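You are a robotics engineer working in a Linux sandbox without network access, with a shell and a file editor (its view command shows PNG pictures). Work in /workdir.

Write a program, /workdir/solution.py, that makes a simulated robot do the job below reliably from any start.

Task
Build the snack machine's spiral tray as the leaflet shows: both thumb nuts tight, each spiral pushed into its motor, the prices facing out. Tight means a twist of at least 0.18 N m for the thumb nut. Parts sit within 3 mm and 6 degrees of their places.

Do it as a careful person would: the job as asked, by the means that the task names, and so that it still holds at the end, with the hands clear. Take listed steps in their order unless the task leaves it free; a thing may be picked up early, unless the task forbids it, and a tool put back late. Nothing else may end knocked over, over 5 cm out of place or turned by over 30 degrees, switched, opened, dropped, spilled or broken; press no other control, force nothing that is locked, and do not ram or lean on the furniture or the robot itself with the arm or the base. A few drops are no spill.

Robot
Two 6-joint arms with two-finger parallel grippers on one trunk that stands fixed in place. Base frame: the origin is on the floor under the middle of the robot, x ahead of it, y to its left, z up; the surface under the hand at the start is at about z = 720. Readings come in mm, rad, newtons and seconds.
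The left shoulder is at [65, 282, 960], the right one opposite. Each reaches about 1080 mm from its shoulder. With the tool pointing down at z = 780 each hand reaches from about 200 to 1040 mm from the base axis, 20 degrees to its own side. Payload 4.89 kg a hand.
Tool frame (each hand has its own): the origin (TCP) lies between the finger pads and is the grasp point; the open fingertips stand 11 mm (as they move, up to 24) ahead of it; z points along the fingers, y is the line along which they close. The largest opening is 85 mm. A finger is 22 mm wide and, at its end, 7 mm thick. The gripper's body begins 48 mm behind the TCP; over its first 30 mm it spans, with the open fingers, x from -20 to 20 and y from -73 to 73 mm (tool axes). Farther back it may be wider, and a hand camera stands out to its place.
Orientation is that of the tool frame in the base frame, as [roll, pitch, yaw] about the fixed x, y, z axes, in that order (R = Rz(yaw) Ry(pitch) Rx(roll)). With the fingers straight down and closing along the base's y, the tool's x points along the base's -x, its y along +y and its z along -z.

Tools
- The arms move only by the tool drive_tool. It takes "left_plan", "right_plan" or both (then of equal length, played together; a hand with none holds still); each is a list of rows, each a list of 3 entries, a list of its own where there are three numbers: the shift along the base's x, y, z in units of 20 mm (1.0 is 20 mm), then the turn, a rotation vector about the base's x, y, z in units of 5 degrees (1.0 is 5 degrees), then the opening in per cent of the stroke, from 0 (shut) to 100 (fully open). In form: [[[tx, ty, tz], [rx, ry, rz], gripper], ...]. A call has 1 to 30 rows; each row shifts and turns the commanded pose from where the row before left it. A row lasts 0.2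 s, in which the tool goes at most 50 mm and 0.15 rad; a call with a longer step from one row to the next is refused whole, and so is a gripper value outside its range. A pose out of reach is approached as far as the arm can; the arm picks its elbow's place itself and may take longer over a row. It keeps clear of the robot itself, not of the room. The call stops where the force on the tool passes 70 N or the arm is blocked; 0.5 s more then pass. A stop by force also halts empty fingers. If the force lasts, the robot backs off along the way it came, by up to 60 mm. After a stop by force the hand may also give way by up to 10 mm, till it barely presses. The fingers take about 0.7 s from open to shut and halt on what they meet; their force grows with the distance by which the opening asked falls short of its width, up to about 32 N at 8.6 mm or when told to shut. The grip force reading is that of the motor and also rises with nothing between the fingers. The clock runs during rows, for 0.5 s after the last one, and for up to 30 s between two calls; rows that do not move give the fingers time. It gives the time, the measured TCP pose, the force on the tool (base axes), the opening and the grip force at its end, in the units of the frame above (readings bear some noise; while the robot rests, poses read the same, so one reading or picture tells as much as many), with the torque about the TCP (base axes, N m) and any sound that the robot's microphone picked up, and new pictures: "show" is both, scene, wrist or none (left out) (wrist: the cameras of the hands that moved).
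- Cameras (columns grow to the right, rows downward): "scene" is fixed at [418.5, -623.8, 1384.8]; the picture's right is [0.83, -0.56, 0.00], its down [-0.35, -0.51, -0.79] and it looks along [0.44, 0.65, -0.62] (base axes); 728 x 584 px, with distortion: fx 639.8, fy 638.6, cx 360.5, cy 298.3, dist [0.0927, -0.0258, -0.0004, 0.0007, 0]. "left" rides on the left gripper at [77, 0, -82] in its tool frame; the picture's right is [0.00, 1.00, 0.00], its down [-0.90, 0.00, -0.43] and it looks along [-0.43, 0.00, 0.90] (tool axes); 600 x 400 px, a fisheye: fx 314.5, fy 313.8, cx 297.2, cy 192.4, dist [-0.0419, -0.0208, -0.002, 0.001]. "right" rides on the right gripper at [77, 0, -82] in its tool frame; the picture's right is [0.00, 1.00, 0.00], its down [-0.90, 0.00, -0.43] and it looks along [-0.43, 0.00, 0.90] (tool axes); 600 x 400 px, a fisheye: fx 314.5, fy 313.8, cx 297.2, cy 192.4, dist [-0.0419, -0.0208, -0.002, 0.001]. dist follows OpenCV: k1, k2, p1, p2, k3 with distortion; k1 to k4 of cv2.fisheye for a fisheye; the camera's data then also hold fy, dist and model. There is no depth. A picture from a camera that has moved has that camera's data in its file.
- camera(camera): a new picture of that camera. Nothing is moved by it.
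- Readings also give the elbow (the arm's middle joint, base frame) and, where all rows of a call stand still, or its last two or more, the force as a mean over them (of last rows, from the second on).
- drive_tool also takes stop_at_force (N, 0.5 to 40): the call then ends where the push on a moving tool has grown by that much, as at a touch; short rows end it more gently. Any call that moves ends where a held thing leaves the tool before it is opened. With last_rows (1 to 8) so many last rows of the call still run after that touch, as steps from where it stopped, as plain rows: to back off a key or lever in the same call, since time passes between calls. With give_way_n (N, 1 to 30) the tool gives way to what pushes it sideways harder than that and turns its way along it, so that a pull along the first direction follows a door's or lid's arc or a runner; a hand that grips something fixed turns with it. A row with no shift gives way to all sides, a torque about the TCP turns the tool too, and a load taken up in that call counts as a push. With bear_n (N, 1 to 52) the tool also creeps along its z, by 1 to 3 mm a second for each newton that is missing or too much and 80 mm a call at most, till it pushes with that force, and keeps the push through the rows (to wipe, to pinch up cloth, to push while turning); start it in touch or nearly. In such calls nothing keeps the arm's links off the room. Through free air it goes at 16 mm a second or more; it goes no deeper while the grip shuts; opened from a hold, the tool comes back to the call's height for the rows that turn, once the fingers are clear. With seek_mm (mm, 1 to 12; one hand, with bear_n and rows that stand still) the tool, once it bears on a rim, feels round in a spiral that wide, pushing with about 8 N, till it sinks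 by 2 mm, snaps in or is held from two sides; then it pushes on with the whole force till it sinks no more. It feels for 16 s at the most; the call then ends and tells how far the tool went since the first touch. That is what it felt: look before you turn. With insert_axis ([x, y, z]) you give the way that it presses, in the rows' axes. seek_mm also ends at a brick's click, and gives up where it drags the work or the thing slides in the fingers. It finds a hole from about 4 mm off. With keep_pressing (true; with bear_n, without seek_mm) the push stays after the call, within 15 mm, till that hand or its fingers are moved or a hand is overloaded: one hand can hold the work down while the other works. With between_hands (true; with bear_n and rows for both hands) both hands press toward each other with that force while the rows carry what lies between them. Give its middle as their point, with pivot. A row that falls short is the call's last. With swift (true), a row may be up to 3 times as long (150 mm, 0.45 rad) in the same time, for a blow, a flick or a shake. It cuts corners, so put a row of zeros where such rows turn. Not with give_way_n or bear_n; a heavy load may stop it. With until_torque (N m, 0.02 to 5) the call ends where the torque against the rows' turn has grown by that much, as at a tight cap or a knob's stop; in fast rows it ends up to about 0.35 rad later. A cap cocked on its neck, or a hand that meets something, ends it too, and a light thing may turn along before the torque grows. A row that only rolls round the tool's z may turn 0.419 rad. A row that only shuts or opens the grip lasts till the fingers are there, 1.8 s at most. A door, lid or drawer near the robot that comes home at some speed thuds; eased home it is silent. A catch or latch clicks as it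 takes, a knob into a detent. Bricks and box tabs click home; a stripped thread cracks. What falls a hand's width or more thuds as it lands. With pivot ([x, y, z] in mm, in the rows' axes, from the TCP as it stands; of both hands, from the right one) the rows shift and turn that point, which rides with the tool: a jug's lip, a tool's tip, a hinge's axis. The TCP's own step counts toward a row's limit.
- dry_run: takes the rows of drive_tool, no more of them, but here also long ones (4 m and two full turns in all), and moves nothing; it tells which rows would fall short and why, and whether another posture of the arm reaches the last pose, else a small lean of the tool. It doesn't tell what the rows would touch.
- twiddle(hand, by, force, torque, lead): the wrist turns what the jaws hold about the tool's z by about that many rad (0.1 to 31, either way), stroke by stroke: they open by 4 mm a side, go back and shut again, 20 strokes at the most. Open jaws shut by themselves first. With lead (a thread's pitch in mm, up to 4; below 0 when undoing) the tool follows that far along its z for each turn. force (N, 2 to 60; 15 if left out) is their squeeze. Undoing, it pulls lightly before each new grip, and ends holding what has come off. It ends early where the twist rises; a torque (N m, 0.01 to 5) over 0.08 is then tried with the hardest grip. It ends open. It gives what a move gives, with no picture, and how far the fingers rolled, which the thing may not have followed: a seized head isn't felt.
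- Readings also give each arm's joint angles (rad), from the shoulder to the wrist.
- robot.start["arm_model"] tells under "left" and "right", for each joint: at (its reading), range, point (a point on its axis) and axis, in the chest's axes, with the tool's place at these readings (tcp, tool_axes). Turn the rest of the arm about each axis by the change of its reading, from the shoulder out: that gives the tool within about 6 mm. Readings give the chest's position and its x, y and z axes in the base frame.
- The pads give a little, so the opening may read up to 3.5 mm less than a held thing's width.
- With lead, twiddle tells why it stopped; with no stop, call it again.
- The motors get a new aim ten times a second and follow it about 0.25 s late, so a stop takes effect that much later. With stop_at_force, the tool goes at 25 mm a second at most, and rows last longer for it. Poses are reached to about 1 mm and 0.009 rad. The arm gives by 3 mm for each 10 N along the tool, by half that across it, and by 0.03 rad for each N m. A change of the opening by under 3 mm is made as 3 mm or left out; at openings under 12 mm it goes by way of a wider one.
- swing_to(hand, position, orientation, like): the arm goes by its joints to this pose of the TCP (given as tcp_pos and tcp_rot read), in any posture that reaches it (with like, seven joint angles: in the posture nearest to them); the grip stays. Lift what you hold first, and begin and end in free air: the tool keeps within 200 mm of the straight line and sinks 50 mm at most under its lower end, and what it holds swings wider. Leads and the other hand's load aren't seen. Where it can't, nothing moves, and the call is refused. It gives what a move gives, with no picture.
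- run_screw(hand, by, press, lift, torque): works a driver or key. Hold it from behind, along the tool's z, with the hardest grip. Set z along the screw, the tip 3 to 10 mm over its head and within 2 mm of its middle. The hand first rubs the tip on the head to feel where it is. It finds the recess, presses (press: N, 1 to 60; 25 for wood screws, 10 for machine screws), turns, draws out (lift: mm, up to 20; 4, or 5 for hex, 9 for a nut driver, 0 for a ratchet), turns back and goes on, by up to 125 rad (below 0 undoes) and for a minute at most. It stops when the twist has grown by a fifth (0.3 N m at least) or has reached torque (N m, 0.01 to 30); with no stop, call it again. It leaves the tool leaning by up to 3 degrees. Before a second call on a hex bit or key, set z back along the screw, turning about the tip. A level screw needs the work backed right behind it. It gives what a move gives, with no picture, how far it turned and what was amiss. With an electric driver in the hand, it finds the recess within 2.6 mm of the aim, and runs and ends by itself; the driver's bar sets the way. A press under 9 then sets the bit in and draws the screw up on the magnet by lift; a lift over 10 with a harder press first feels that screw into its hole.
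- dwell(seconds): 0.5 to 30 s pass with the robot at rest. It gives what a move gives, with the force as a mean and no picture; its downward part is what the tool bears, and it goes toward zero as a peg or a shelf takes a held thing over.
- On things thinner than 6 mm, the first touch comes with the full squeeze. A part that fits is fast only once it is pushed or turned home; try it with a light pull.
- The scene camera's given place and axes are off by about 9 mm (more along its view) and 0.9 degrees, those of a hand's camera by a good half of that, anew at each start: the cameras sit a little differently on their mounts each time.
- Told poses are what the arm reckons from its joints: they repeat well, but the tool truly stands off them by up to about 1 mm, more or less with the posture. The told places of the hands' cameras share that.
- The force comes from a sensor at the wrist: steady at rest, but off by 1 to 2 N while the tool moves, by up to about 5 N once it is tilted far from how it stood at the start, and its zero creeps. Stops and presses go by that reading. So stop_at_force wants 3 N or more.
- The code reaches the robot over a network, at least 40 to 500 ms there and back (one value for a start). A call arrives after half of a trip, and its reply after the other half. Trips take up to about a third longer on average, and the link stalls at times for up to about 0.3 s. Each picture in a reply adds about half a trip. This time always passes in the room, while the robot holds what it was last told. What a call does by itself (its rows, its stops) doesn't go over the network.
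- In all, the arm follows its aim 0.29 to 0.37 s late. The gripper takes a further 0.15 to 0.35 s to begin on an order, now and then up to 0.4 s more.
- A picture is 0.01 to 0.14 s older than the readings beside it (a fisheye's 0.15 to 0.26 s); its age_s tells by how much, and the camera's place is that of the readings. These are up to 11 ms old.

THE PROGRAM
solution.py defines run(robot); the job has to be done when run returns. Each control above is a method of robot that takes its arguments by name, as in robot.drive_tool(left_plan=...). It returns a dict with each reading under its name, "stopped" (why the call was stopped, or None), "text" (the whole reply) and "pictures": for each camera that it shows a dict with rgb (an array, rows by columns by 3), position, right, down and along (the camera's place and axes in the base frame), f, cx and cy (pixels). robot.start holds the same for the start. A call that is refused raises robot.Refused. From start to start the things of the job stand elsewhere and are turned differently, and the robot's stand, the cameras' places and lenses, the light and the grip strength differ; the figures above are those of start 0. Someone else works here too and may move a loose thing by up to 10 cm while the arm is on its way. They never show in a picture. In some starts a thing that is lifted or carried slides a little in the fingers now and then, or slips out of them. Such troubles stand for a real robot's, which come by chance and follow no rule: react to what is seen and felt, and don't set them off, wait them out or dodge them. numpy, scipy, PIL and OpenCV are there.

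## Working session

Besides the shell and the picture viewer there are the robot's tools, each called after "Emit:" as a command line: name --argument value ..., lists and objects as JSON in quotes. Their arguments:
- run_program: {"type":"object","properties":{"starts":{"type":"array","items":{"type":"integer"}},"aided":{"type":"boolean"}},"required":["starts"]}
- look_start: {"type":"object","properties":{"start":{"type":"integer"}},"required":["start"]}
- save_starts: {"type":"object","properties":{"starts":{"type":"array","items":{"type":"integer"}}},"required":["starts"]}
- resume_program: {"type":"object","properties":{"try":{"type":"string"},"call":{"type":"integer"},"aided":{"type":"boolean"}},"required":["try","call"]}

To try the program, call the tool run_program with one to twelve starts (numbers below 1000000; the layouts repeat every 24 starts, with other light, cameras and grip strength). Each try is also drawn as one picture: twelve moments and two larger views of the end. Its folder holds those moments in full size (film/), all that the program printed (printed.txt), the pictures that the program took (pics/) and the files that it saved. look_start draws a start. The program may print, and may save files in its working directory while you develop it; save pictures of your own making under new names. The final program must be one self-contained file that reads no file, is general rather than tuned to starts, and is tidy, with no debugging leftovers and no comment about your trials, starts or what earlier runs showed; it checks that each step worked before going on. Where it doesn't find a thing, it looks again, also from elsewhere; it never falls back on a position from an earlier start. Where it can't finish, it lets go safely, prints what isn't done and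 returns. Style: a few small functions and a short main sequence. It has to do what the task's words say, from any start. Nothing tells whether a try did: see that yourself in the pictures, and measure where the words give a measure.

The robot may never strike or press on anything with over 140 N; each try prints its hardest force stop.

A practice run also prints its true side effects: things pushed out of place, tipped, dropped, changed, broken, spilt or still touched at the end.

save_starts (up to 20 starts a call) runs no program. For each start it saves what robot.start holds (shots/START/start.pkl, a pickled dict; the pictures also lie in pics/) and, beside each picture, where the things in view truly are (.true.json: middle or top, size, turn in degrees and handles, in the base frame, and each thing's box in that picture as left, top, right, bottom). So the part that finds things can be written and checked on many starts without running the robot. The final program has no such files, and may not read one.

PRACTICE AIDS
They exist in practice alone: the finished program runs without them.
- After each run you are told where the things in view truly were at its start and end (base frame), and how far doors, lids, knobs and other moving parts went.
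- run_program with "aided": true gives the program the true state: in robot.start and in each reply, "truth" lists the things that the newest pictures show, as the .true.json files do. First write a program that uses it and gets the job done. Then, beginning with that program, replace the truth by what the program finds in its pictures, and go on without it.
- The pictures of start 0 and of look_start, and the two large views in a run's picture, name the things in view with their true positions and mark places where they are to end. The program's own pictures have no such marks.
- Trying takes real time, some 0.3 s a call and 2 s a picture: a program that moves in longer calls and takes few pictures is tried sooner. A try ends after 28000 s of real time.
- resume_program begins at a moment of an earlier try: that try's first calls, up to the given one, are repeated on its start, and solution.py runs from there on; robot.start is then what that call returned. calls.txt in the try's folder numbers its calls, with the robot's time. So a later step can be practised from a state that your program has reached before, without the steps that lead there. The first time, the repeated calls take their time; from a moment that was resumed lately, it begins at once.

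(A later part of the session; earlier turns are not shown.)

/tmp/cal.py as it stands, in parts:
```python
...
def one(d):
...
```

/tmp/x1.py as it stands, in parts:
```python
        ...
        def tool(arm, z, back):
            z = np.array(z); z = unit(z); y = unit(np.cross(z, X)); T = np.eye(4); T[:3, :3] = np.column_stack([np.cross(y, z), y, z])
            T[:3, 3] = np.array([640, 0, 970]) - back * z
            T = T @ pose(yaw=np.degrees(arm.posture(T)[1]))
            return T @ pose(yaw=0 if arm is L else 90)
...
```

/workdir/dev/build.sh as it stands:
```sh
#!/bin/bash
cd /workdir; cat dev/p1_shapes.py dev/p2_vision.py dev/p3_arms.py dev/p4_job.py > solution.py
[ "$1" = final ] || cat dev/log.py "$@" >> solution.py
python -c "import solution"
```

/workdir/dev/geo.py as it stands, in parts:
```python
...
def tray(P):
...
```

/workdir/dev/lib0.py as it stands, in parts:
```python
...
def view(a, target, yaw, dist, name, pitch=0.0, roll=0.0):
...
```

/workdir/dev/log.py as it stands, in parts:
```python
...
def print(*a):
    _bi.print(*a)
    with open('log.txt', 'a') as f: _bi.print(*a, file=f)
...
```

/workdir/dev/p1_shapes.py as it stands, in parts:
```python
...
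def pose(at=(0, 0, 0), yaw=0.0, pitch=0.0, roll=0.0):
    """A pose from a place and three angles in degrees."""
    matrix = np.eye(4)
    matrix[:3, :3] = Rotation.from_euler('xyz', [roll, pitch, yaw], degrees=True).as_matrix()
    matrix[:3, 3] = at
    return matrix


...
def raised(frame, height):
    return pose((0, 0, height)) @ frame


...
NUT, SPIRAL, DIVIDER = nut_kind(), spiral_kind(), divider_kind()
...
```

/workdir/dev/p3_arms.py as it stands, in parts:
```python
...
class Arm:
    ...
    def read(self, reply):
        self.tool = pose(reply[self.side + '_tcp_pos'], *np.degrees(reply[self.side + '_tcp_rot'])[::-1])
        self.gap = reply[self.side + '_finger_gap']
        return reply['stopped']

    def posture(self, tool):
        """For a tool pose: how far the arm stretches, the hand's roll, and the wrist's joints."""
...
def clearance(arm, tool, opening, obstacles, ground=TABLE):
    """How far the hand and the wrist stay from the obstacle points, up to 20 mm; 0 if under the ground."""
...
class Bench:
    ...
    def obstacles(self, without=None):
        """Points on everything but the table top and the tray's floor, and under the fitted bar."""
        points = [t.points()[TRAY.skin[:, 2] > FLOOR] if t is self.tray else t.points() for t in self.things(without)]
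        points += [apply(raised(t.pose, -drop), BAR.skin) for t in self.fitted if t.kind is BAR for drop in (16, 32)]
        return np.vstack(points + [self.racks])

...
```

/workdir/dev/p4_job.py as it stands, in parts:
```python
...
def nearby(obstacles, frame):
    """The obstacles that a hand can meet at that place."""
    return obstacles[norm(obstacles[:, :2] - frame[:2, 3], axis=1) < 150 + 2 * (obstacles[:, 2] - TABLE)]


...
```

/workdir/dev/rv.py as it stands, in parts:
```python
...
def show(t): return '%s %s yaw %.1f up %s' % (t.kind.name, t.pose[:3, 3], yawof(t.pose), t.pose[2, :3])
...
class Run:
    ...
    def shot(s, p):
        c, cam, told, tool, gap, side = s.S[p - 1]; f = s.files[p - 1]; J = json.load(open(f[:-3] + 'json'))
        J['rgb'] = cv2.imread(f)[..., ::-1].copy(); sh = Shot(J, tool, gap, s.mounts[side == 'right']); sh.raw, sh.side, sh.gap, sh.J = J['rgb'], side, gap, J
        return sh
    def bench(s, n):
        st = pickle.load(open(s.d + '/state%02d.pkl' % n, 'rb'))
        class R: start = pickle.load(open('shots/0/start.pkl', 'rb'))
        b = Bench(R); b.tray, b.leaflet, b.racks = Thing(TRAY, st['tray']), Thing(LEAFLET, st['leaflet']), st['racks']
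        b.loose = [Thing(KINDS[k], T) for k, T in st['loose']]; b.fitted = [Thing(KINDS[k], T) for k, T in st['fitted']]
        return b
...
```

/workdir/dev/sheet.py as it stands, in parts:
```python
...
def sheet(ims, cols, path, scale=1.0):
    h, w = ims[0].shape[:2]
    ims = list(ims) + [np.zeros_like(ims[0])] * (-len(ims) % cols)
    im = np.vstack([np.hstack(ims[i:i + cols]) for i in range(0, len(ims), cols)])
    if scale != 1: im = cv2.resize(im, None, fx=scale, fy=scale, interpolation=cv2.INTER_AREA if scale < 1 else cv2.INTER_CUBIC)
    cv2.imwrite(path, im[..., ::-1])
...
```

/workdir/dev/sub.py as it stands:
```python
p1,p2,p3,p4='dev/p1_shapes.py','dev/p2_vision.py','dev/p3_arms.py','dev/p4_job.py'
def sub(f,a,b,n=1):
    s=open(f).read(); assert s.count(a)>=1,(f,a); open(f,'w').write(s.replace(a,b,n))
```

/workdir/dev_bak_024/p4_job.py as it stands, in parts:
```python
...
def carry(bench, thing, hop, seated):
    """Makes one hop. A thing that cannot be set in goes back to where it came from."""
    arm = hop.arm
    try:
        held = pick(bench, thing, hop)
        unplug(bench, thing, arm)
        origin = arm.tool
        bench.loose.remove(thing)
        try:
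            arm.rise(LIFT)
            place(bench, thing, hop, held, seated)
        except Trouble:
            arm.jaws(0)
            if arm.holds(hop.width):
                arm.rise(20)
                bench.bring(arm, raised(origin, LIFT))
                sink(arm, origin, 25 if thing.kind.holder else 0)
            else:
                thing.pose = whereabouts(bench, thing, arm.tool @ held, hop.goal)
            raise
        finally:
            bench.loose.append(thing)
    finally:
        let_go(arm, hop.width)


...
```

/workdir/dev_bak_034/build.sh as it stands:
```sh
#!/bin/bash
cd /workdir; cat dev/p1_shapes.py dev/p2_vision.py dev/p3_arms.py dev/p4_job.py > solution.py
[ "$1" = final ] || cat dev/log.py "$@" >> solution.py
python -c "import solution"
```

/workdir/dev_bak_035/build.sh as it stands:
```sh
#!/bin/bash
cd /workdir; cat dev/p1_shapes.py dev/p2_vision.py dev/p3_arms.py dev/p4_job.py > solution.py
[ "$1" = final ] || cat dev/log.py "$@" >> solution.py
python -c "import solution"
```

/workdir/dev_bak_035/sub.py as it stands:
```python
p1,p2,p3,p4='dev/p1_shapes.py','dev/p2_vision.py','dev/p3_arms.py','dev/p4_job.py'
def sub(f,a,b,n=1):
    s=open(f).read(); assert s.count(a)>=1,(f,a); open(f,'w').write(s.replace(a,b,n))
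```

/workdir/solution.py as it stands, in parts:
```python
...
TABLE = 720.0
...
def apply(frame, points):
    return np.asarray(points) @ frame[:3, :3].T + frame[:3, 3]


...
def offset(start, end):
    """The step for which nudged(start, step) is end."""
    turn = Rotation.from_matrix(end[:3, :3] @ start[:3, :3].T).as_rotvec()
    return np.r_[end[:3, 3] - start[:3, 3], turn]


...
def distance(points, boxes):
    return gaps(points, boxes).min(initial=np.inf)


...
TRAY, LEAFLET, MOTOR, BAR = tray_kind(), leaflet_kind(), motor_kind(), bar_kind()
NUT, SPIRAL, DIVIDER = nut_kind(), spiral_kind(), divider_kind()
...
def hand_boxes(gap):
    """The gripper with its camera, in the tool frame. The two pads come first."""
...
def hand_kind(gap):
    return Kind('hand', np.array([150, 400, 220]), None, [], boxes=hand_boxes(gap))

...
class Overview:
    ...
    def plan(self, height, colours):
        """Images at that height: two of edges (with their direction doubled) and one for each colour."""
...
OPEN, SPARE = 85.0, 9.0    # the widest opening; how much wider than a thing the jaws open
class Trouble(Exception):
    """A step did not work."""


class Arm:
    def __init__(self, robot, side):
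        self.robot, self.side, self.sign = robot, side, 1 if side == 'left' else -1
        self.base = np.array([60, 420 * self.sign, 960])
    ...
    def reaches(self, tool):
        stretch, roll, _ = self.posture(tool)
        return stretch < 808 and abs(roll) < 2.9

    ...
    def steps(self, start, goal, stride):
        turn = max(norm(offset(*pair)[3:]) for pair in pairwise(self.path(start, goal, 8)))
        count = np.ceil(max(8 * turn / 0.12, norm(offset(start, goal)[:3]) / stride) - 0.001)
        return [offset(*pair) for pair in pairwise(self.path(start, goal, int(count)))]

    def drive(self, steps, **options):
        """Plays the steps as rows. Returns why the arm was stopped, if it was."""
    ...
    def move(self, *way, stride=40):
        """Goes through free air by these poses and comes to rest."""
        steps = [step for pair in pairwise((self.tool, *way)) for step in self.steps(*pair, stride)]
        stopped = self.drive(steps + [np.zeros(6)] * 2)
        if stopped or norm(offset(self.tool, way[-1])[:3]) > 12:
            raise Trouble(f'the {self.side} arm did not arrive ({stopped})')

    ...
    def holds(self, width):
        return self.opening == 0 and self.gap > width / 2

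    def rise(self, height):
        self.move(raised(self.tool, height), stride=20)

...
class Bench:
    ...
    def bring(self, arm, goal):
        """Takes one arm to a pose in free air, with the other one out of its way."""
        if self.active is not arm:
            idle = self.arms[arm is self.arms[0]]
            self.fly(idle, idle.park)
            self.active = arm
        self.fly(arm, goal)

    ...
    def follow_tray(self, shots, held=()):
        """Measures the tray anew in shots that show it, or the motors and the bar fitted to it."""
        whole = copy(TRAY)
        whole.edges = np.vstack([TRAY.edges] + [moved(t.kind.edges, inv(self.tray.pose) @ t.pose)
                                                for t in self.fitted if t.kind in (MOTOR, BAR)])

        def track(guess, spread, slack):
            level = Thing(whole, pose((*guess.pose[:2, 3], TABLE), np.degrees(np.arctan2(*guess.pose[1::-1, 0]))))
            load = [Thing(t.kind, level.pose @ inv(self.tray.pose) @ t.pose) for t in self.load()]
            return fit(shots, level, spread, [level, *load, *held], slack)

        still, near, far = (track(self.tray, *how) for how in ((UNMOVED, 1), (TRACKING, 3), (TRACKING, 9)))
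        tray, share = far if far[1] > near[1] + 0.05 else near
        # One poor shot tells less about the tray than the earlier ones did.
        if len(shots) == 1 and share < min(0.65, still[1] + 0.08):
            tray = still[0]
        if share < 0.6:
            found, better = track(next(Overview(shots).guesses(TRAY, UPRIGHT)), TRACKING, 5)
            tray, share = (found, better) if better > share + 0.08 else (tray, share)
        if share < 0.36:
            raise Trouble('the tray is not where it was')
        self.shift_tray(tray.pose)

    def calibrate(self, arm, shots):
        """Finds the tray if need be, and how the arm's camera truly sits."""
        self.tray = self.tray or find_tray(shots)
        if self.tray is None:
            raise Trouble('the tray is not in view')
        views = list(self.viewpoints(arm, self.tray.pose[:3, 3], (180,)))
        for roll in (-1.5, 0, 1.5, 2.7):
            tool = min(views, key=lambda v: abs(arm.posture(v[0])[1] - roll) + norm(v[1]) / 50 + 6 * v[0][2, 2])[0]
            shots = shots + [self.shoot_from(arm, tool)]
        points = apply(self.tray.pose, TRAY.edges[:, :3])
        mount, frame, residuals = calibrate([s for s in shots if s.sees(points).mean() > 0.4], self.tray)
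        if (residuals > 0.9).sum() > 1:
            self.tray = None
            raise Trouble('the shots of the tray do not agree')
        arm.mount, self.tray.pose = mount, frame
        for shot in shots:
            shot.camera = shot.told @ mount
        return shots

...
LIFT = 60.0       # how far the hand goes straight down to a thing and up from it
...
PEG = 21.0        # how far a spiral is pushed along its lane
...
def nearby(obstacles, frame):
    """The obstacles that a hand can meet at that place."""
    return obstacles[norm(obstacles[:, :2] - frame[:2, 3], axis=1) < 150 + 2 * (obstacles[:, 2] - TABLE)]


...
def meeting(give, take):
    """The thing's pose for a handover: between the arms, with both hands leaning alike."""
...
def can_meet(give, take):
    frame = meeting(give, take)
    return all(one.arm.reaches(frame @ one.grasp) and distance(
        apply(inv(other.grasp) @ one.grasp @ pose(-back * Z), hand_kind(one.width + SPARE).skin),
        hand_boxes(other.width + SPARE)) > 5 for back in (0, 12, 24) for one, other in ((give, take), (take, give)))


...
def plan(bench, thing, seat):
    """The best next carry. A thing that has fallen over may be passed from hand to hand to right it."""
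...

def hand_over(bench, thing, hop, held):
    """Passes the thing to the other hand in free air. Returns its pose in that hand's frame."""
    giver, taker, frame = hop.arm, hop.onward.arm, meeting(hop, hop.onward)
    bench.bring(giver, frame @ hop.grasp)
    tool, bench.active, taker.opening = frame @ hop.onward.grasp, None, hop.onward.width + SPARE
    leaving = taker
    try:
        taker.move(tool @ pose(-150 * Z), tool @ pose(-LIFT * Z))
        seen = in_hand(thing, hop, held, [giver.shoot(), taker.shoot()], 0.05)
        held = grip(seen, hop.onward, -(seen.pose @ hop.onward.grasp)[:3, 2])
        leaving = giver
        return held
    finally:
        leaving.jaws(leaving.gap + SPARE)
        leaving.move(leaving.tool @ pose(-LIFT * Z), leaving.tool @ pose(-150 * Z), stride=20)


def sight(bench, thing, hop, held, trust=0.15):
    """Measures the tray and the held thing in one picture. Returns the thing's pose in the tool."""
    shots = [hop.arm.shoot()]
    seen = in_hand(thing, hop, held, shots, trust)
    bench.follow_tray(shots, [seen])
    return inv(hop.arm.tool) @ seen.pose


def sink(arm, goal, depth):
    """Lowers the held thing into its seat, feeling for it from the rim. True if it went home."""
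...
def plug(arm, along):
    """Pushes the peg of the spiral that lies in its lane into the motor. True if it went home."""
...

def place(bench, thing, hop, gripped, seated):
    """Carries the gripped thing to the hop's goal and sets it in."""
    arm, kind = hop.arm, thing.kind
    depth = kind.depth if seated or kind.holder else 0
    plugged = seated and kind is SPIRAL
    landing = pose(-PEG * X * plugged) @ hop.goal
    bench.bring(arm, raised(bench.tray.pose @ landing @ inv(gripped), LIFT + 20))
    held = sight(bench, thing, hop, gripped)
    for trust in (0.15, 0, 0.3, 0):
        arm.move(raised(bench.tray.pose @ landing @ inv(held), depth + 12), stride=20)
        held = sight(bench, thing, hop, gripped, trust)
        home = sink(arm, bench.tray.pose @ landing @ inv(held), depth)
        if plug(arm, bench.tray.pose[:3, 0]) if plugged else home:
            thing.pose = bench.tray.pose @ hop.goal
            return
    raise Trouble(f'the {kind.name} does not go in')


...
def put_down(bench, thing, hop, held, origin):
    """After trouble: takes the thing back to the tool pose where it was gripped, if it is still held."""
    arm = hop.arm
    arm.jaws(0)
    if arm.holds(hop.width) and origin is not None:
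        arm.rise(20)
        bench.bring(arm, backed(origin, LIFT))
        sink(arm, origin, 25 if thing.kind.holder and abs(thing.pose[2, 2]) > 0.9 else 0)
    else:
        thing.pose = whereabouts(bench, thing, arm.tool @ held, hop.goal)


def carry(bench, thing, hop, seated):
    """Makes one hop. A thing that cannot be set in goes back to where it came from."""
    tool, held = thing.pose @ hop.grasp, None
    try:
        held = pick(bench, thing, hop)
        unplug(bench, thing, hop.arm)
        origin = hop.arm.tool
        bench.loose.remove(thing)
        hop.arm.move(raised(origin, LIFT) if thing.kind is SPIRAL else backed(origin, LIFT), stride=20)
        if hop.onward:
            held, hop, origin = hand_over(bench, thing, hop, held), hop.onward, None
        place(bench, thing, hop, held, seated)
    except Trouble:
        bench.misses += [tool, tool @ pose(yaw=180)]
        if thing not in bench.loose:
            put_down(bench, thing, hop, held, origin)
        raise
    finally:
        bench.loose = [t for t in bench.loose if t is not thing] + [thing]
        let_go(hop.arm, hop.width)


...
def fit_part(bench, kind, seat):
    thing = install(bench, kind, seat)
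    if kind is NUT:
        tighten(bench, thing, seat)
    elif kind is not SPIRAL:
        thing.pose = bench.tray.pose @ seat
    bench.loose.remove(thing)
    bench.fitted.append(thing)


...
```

```bash
cd /workdir && sed -n 290,304p runs/035_start161/log.txt | cut -c1-260
```

```text
1679 c629 p160 === install divider [-12.  75.  32.]
1696 c633 p162 examine (divider[ 693.3 -127.1  753.8] y100.1 up1.00, 0.67) moved [ 0.3  0.1  0.3 -0.   0.   0.2]
1696 c633 p162 plan hop 2.1 left w4 goal[-12.  75.  32.] y180 tilt 0 at [-0.  -0.  35.8] 
1701 c635 p163 divider above 0.60 [ 1.  -0.3 -0.   0.   0.  -0.1]
1708 c640 p163 settle [ 694.2 -126.9  809.6] err [-0.4 -0.4  0.1  0.  -0.2 -0.1] 
1710 c641 p163 feel [  0.    0.  -20.1] left -0.8 F [ 0.7 -0.1  0.3] M [ 6. 12. -5.] gap 12.7 
1711 c642 p163 jaws gap 3.9 F [0.2 0.2 0.8] 
1717 c645 p164 sight div 0.69 [-0.   0.7  0.   0.   0.  -0. ]; div 0.68 [ 1.2  0.9  2.1  0.  -5.4 -0. ]; div 0.65 [ 1.1  0.9  2.   0.  -5.5  0. ]; tra 0.64 [ 0.   0.   0.2 -0.   0.1 -0. ]; tra 0.70 [ 0.4  0.1  0.3 -0.   0.  -0. ]; tra 0.47 [-2.   0.5  1.1 -0.1
1719 c647 p165 sight div 0.67 [-0.   0.7  0.   0.   0.  -0. ]; div 0.73 [-0.7  0.7  2.7  0.1  1.6 -0. ]; div 0.70 [ 1.4  0.7  1.5  0.  -2.4  0. ]; tra 0.71 [ 0.   0.   0.1 -0.   0.   0. ]; tra 0.73 [ 0.2  0.1  0.2 -0.  -0.   0.1]; tra 0.73 [ 0.2  0.1  0.3 -0. 
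1726 c652 p165 settle [761.4 257.6 814.4] err [ 0.5 -0.4  0.   0.2 -0.2  0.2] 
1728 c653 p165 feel [ -0.  -0. -33.] left 24.2 F [ 0.4 -0.9 -0.9] M [15.  4. -8.] gap 3.9 
1746 c654 p165 read  the left tool went since the first touch: [0.1, 3.0, -0.5] 
1746 c654 p165 seek [761.5 260.4 790.3] F [-19.8  -3.6  10. ] 
1762 c660 p167 tray tra 0.58 [-0.  -0.   0.1  0.   0.1  0. ]; tra 0.62 [-0.5 -0.1 -0.1 -0.   0.   0. ]; tra 0.60 [-0.6 -0.1 -0.3 -0.  -0.  -0. ] tray[772.9 183.4 719.9] y0.7 up1.00
1762 c660 p167 examine (divider[760.8 260.1 752.3] y-179.2 up1.00, 0.71) moved [ 0.9  1.9  0.4 -0.   0.   0.1]
```

```bash
cd /workdir && sed -n '660,682p' runs/035_start166/calls.txt | cut -c1-330; cat > /tmp/a.py <<'E'
exec(open('dev/rv.py').read())
R=Run('035_start166')
ims=[]
for p in (135,136,137,173,196,197):
    s=R.shot(p); print(p,s.side,s.tool[:3,3],s.tool[:3,2],s.tool[:3,0],s.gap, s.J.keys() if p==135 else ''); ims.append(s.raw)
sheet(ims,3,'/tmp/s.png')
E
python /tmp/a.py
```

```text
660 2256.6 s drive_tool
661 2258.0 s drive_tool
662 2260.1 s drive_tool
663 2267.3 s drive_tool
664 2271.2 s drive_tool
665 2278.4 s drive_tool
666 2278.8 s camera
667 2279.5 s camera
668 2281.7 s drive_tool
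669 2283.3 s drive_tool
670 2284.8 s drive_tool
671 2286.4 s drive_tool
672 2287.9 s drive_tool
673 2291.1 s drive_tool
674 2292.8 s drive_tool
675 2294.3 s drive_tool
676 2296.2 s drive_tool
677 2298.6 s drive_tool
678 2300.7 s drive_tool
679 2302.6 s drive_tool
680 2303.9 s drive_tool
681 2309.7 s drive_tool
682 2314.7 s drive_tool
135 left [1082.6  430.7  823.8] [ 0.58 -0.22 -0.79] [-0.74  0.28 -0.62] 59.2 dict_keys(['position', 'right', 'down', 'along', 'f', 'cx', 'cy', 'fy', 'dist', 'model', 'age_s', 'rgb'])
136 left [708.6  75.  851.8] [-0.6   0.08 -0.79] [ 0.8   0.03 -0.6 ] 47.2 
137 left [705.8  76.7 781.4] [-0.61  0.08 -0.79] [ 0.79  0.04 -0.61] 47.2 
173 left [1034.6  360.9  822.9] [ 0.82 -0.02 -0.57] [-0.57  0.01 -0.82] 59.2 
196 left [ 675.8   51.6 1054.9] [-0.56 -0.81 -0.15] [-0.11 -0.11  0.99] 49.6 
197 right [ 615.   -34.2 1062.1] [ 0.57  0.81 -0.15] [-0.07 -0.13 -0.99] 59.2 
```

View /tmp/s.png

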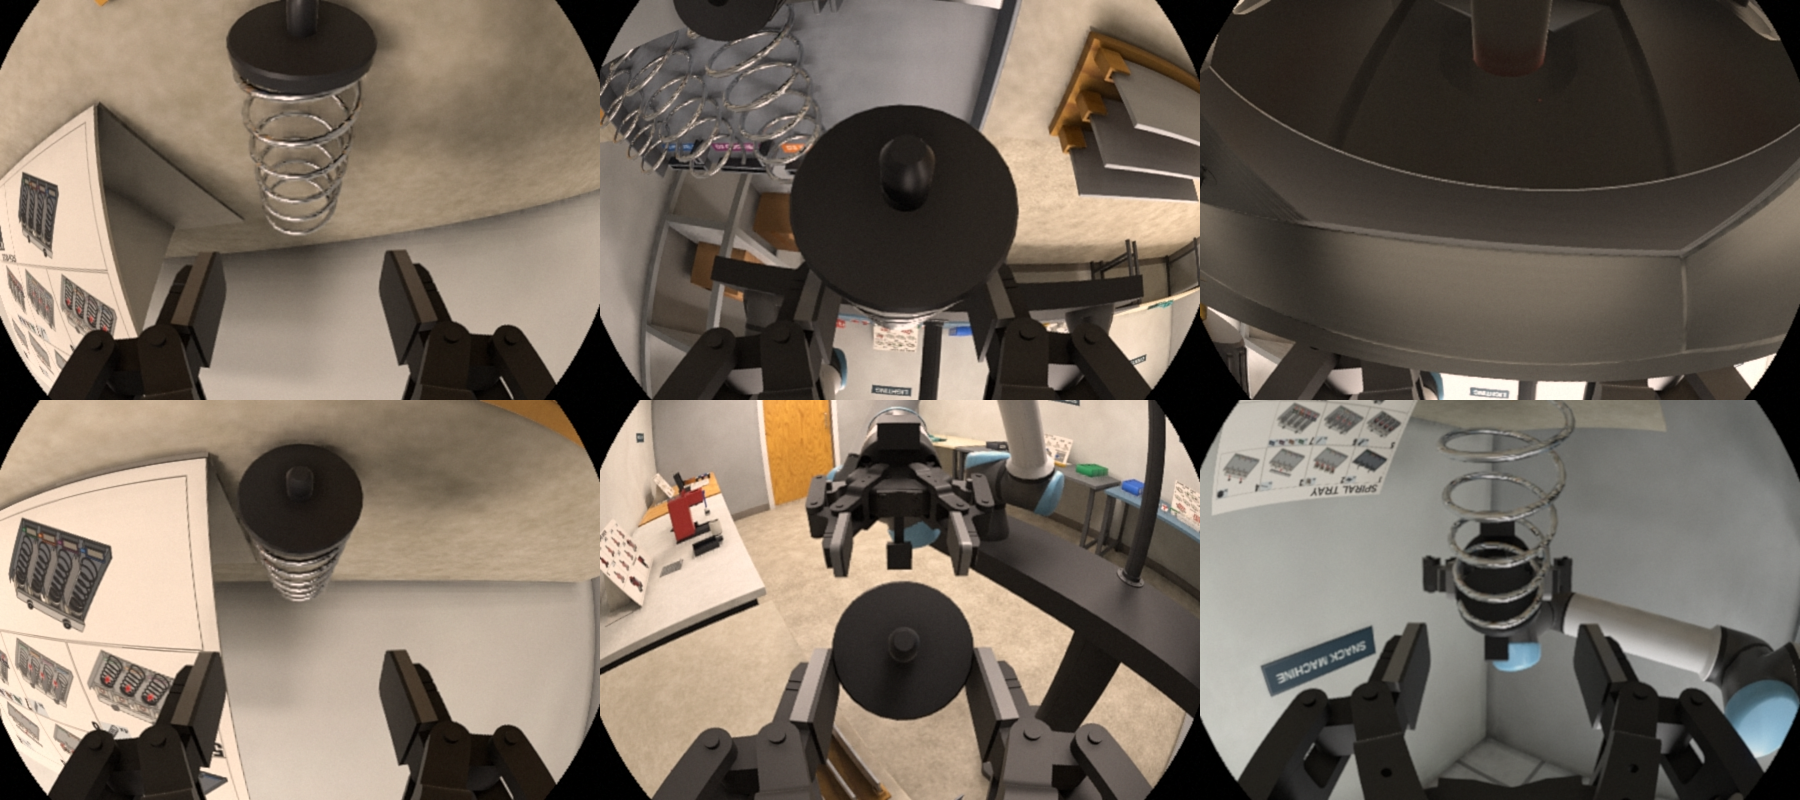

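```bash
cd /workdir && cat > /tmp/a.py <<'E'
exec(open('dev/rv.py').read())
R=Run('035_start166'); b=R.bench(10); L=b.arms[0]
t=R.shot(196).tool
print([round(L.posture(t@pose(-k*Z))[0]) for k in (0,30,60,100,150)])
t=R.shot(173).tool; t=raised(t,-60+3)
sp=[x for x in b.loose if x.kind is SPIRAL][0]; print(show(sp))
ob=b.obstacles(sp); fr=pose((1121.7,358.8,744))
print(L.posture(t)[2], clearance(L,t,59,ob), clearance(L,t,59,nearby(ob,fr)))
E
python /tmp/a.py; head -20 dev/p1_shapes.py
```

```text
[766, 780, 795, 815, 843]
spiral [687.4  225.18 801.59] yaw -8.4 up [-0.3  -0.43  0.85]
[[836.13 365.53 904.3 ]
 [778.94 359.62 822.48]
 [765.16 492.9  822.48]] 0.0 4.18764271026029
"""Builds the snack machine's spiral tray with two arms and their hand cameras.

Lengths are in mm and poses are 4 x 4 matrices in the base frame. The tray's own frame has
its origin under the tray's middle, x toward the motors and y toward the blue lane. A part's
frame lies in its middle and has the tray's axes once the part is fitted.
"""
from copy import copy
from dataclasses import dataclass, field, replace
from functools import cache
from itertools import chain, islice, pairwise, product

import cv2
import numpy as np
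from numpy.linalg import inv, norm
from scipy.ndimage import binary_dilation, gaussian_filter
from scipy.optimize import least_squares
from scipy.spatial.transform import Rotation

# ---------------------------------------------------------------- geometry
```

```bash
cd /workdir && cat > /tmp/e.py <<'E'
exec(open('dev/sub.py').read())
sub(p1,'from copy import copy\n','from contextlib import suppress\nfrom copy import copy\n')
sub(p4,'< 150 + 2 * (obstacles[:, 2] - TABLE)]','< 170 + 3.5 * (obstacles[:, 2] - TABLE)]')
sub(p4,'''    return all(one.arm.reaches(frame @ one.grasp) and distance(
''','''    return all(one.arm.reaches(frame @ one.grasp @ pose(-LIFT * back / 24 * Z)) and distance(
''')
sub(p4,'''def hand_over(bench, thing, hop, held):
''','''def standing_off(arm, tool):
    """The tool drawn back along its fingers, as far as the arm reaches."""
    return next(filter(arm.reaches, (tool @ pose(-back * Z) for back in range(150, 0, -10))), tool)


def hand_over(bench, thing, hop, held):
''')
sub(p4,'taker.move(tool @ pose(-150 * Z), tool @ pose(-LIFT * Z))','taker.move(standing_off(taker, tool), tool @ pose(-LIFT * Z))')
sub(p4,'leaving.move(leaving.tool @ pose(-LIFT * Z), leaving.tool @ pose(-150 * Z), stride=20)','leaving.drive(leaving.steps(leaving.tool, standing_off(leaving, leaving.tool), 20))')
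sub(p4,'''def place(bench, thing, hop, gripped, seated):
''','''def landing(bench, thing, hop, seated):
    """Where the thing is set down: a spiral lands short of its seat."""
    return bench.tray.pose @ pose(-PEG * X * (seated and thing.kind is SPIRAL)) @ hop.goal


def place(bench, thing, hop, gripped, seated):
''')
sub(p4,'''    plugged = seated and kind is SPIRAL
    landing = pose(-PEG * X * plugged) @ hop.goal
    bench.bring(arm, raised(bench.tray.pose @ landing @ inv(gripped), LIFT + 20))
''','''    bench.bring(arm, raised(landing(bench, thing, hop, seated) @ inv(gripped), LIFT + 20))
''')
sub(p4,'''        arm.move(raised(bench.tray.pose @ landing @ inv(held), depth + 12), stride=20)
        held = sight(bench, thing, hop, gripped, trust)
        home = sink(arm, bench.tray.pose @ landing @ inv(held), depth)
        if plug(arm, bench.tray.pose[:3, 0]) if plugged else home:
''','''        arm.move(raised(landing(bench, thing, hop, seated) @ inv(held), depth + 12), stride=20)
        # This low, the parts on the tray may block the camera's view.
        with suppress(OutOfView):
            held = sight(bench, thing, hop, gripped, trust)
        home = sink(arm, landing(bench, thing, hop, seated) @ inv(held), depth)
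        if plug(arm, bench.tray.pose[:3, 0]) if seated and kind is SPIRAL else home:
''')
sub(p3,'''    """A step did not work."""
''','''    """A step did not work."""


class OutOfView(Trouble):
    """The pictures do not show the tray."""
''')
sub(p3,"raise Trouble('the tray is not where it was')","raise OutOfView('the tray is not where it was')")
sub(p3,"raise Trouble('the tray is not in view')","raise OutOfView('the tray is not in view')")
sub(p4,'''    """After trouble: takes the thing back to the tool pose where it was gripped, if it is still held."""
''','''    """After trouble: sets the thing down with the tool at that pose, if it is still held."""
''')
sub(p4,'''    if arm.holds(hop.width) and origin is not None:
        arm.rise(20)
''','''    if arm.holds(hop.width):
        thing.pose = origin @ held
        arm.rise(20)
''')
sub(p4,'''            held, hop, origin = hand_over(bench, thing, hop, held), hop.onward, None
''','''            held, hop = hand_over(bench, thing, hop, held), hop.onward
            origin = landing(bench, thing, hop, seated) @ inv(held)
''')
sub(p4,'''    elif kind is not SPIRAL:
        thing.pose''','''    elif kind in (MOTOR, BAR):
        thing.pose''')
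E
python /tmp/e.py && dev/build.sh final && awk 'length>120' solution.py; grep -n "def can_meet" -A6 solution.py; grep -n "def stopovers" -A12 solution.py | tail -8
```

```text
1233:def can_meet(give, take):
1234-    frame = meeting(give, take)
1235-    return all(one.arm.reaches(frame @ one.grasp @ pose(-LIFT * back / 24 * Z)) and distance(
1236-        apply(inv(other.grasp) @ one.grasp @ pose(-back * Z), hand_kind(one.width + SPARE).skin),
1237-        hand_boxes(other.width + SPARE)) > 5 for back in (0, 12, 24) for one, other in ((give, take), (take, give)))
1238-
1239-
1270-    if kind.holder:
1271-        seats = [seat for other, seat in SEATS if (other.size == kind.size).all()]
1272-        return [seat @ flip for seat in seats for flip in FLIPS[:2] if not any(
1273-            norm(apply(bench.tray.pose, seat[:3, 3]) - t.pose[:3, 3]) < 20 for t in bench.things(thing)[1:])]
1274-    up, lying = thing.pose[2, :3], [way for rest in kind.rests[1:] for way in (rest, rest.T)]
1275-    rests = [UPRIGHT] + [rest for rest in lying if rest[2, :3] @ up > 0.7 * up[2] + 0.5]
1276-    spots = [pose((x, y, FLOOR + kind.half_height(rest)), yaw) @ rest for rest in rests
1277-             for x, y in ((-45, -112), (-45, 0), (-45, 112), (10, -75), (10, 75)) for yaw in range(0, 360, 45)]
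```

```bash
cd /workdir && cat > /tmp/e.py <<'E'
exec(open('dev/sub.py').read())
sub(p4,'''    frame = meeting(give, take)
    return all(one.arm.reaches(frame @ one.grasp @ pose(-LIFT * back / 24 * Z)) and distance(
        apply(inv(other.grasp) @ one.grasp @ pose(-back * Z), hand_kind(one.width + SPARE).skin),
        hand_boxes(other.width + SPARE)) > 5 for back in (0, 12, 24) for one, other in ((give, take), (take, give)))
''','''    """Whether both hands reach the handover and keep clear of each other as they come and go."""
    frame = meeting(give, take)
    if not all(hop.arm.reaches(frame @ hop.grasp @ pose(-back * Z)) for hop in (give, take) for back in (0, LIFT)):
        return False
    return all(distance(apply(inv(other.grasp) @ one.grasp @ pose(-back * Z), hand_kind(one.width + SPARE).skin),
                        hand_boxes(other.width + SPARE)) > 5
               for back in (0, 12, 24) for one, other in ((give, take), (take, give)))
''')
E
python /tmp/e.py && dev/build.sh final && awk 'length>120' solution.py; python -m pyflakes solution.py 2>&1 | head; cat > /tmp/a.py <<'E'
exec(open('dev/rv.py').read())
R=Run('035_start166'); b=R.bench(10)
sp=[x for x in b.loose if x.kind is SPIRAL][0]; seat=pose((.7,-112.5,31))
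for T in (pose((1121.7,358.8,744.5),179,roll=175),pose((1116.7,427.2,745),163)):
    sp.pose=T; t0=time.time(); h=plan(b,sp,seat); print(h.cost,h.arm and h.arm.side,h.grasp[:3,3] if h.arm else '',bool(h.onward),time.time()-t0)
    if h.onward:
        f=meeting(h,h.onward)
        for x in (h,h.onward): print(offset(f@x.grasp,standing_off(x.arm,f@x.grasp))[:3])
R=Run('034_start134'); b=R.bench(12)
d=[x for x in b.loose if x.kind is DIVIDER][0]; d.pose=pose((626.3,-183.7,740.9),116.4,roll=88); t0=time.time(); h=plan(b,d,pose((-12,0,32))); print(h.cost,bool(h.onward),time.time()-t0)
E
python /tmp/a.py
```

```text
python3.13: No module named pyflakes
17.719588261749145 left [ 81.02   4.38 -18.96] True 4.823405742645264
[39.36 56.9  10.66]
[ -85.72 -120.96   22.84]
22.2389370161003 left [27.06  8.35 18.76] False 1.957162857055664
15.087927644759727 True 4.830053329467773
```

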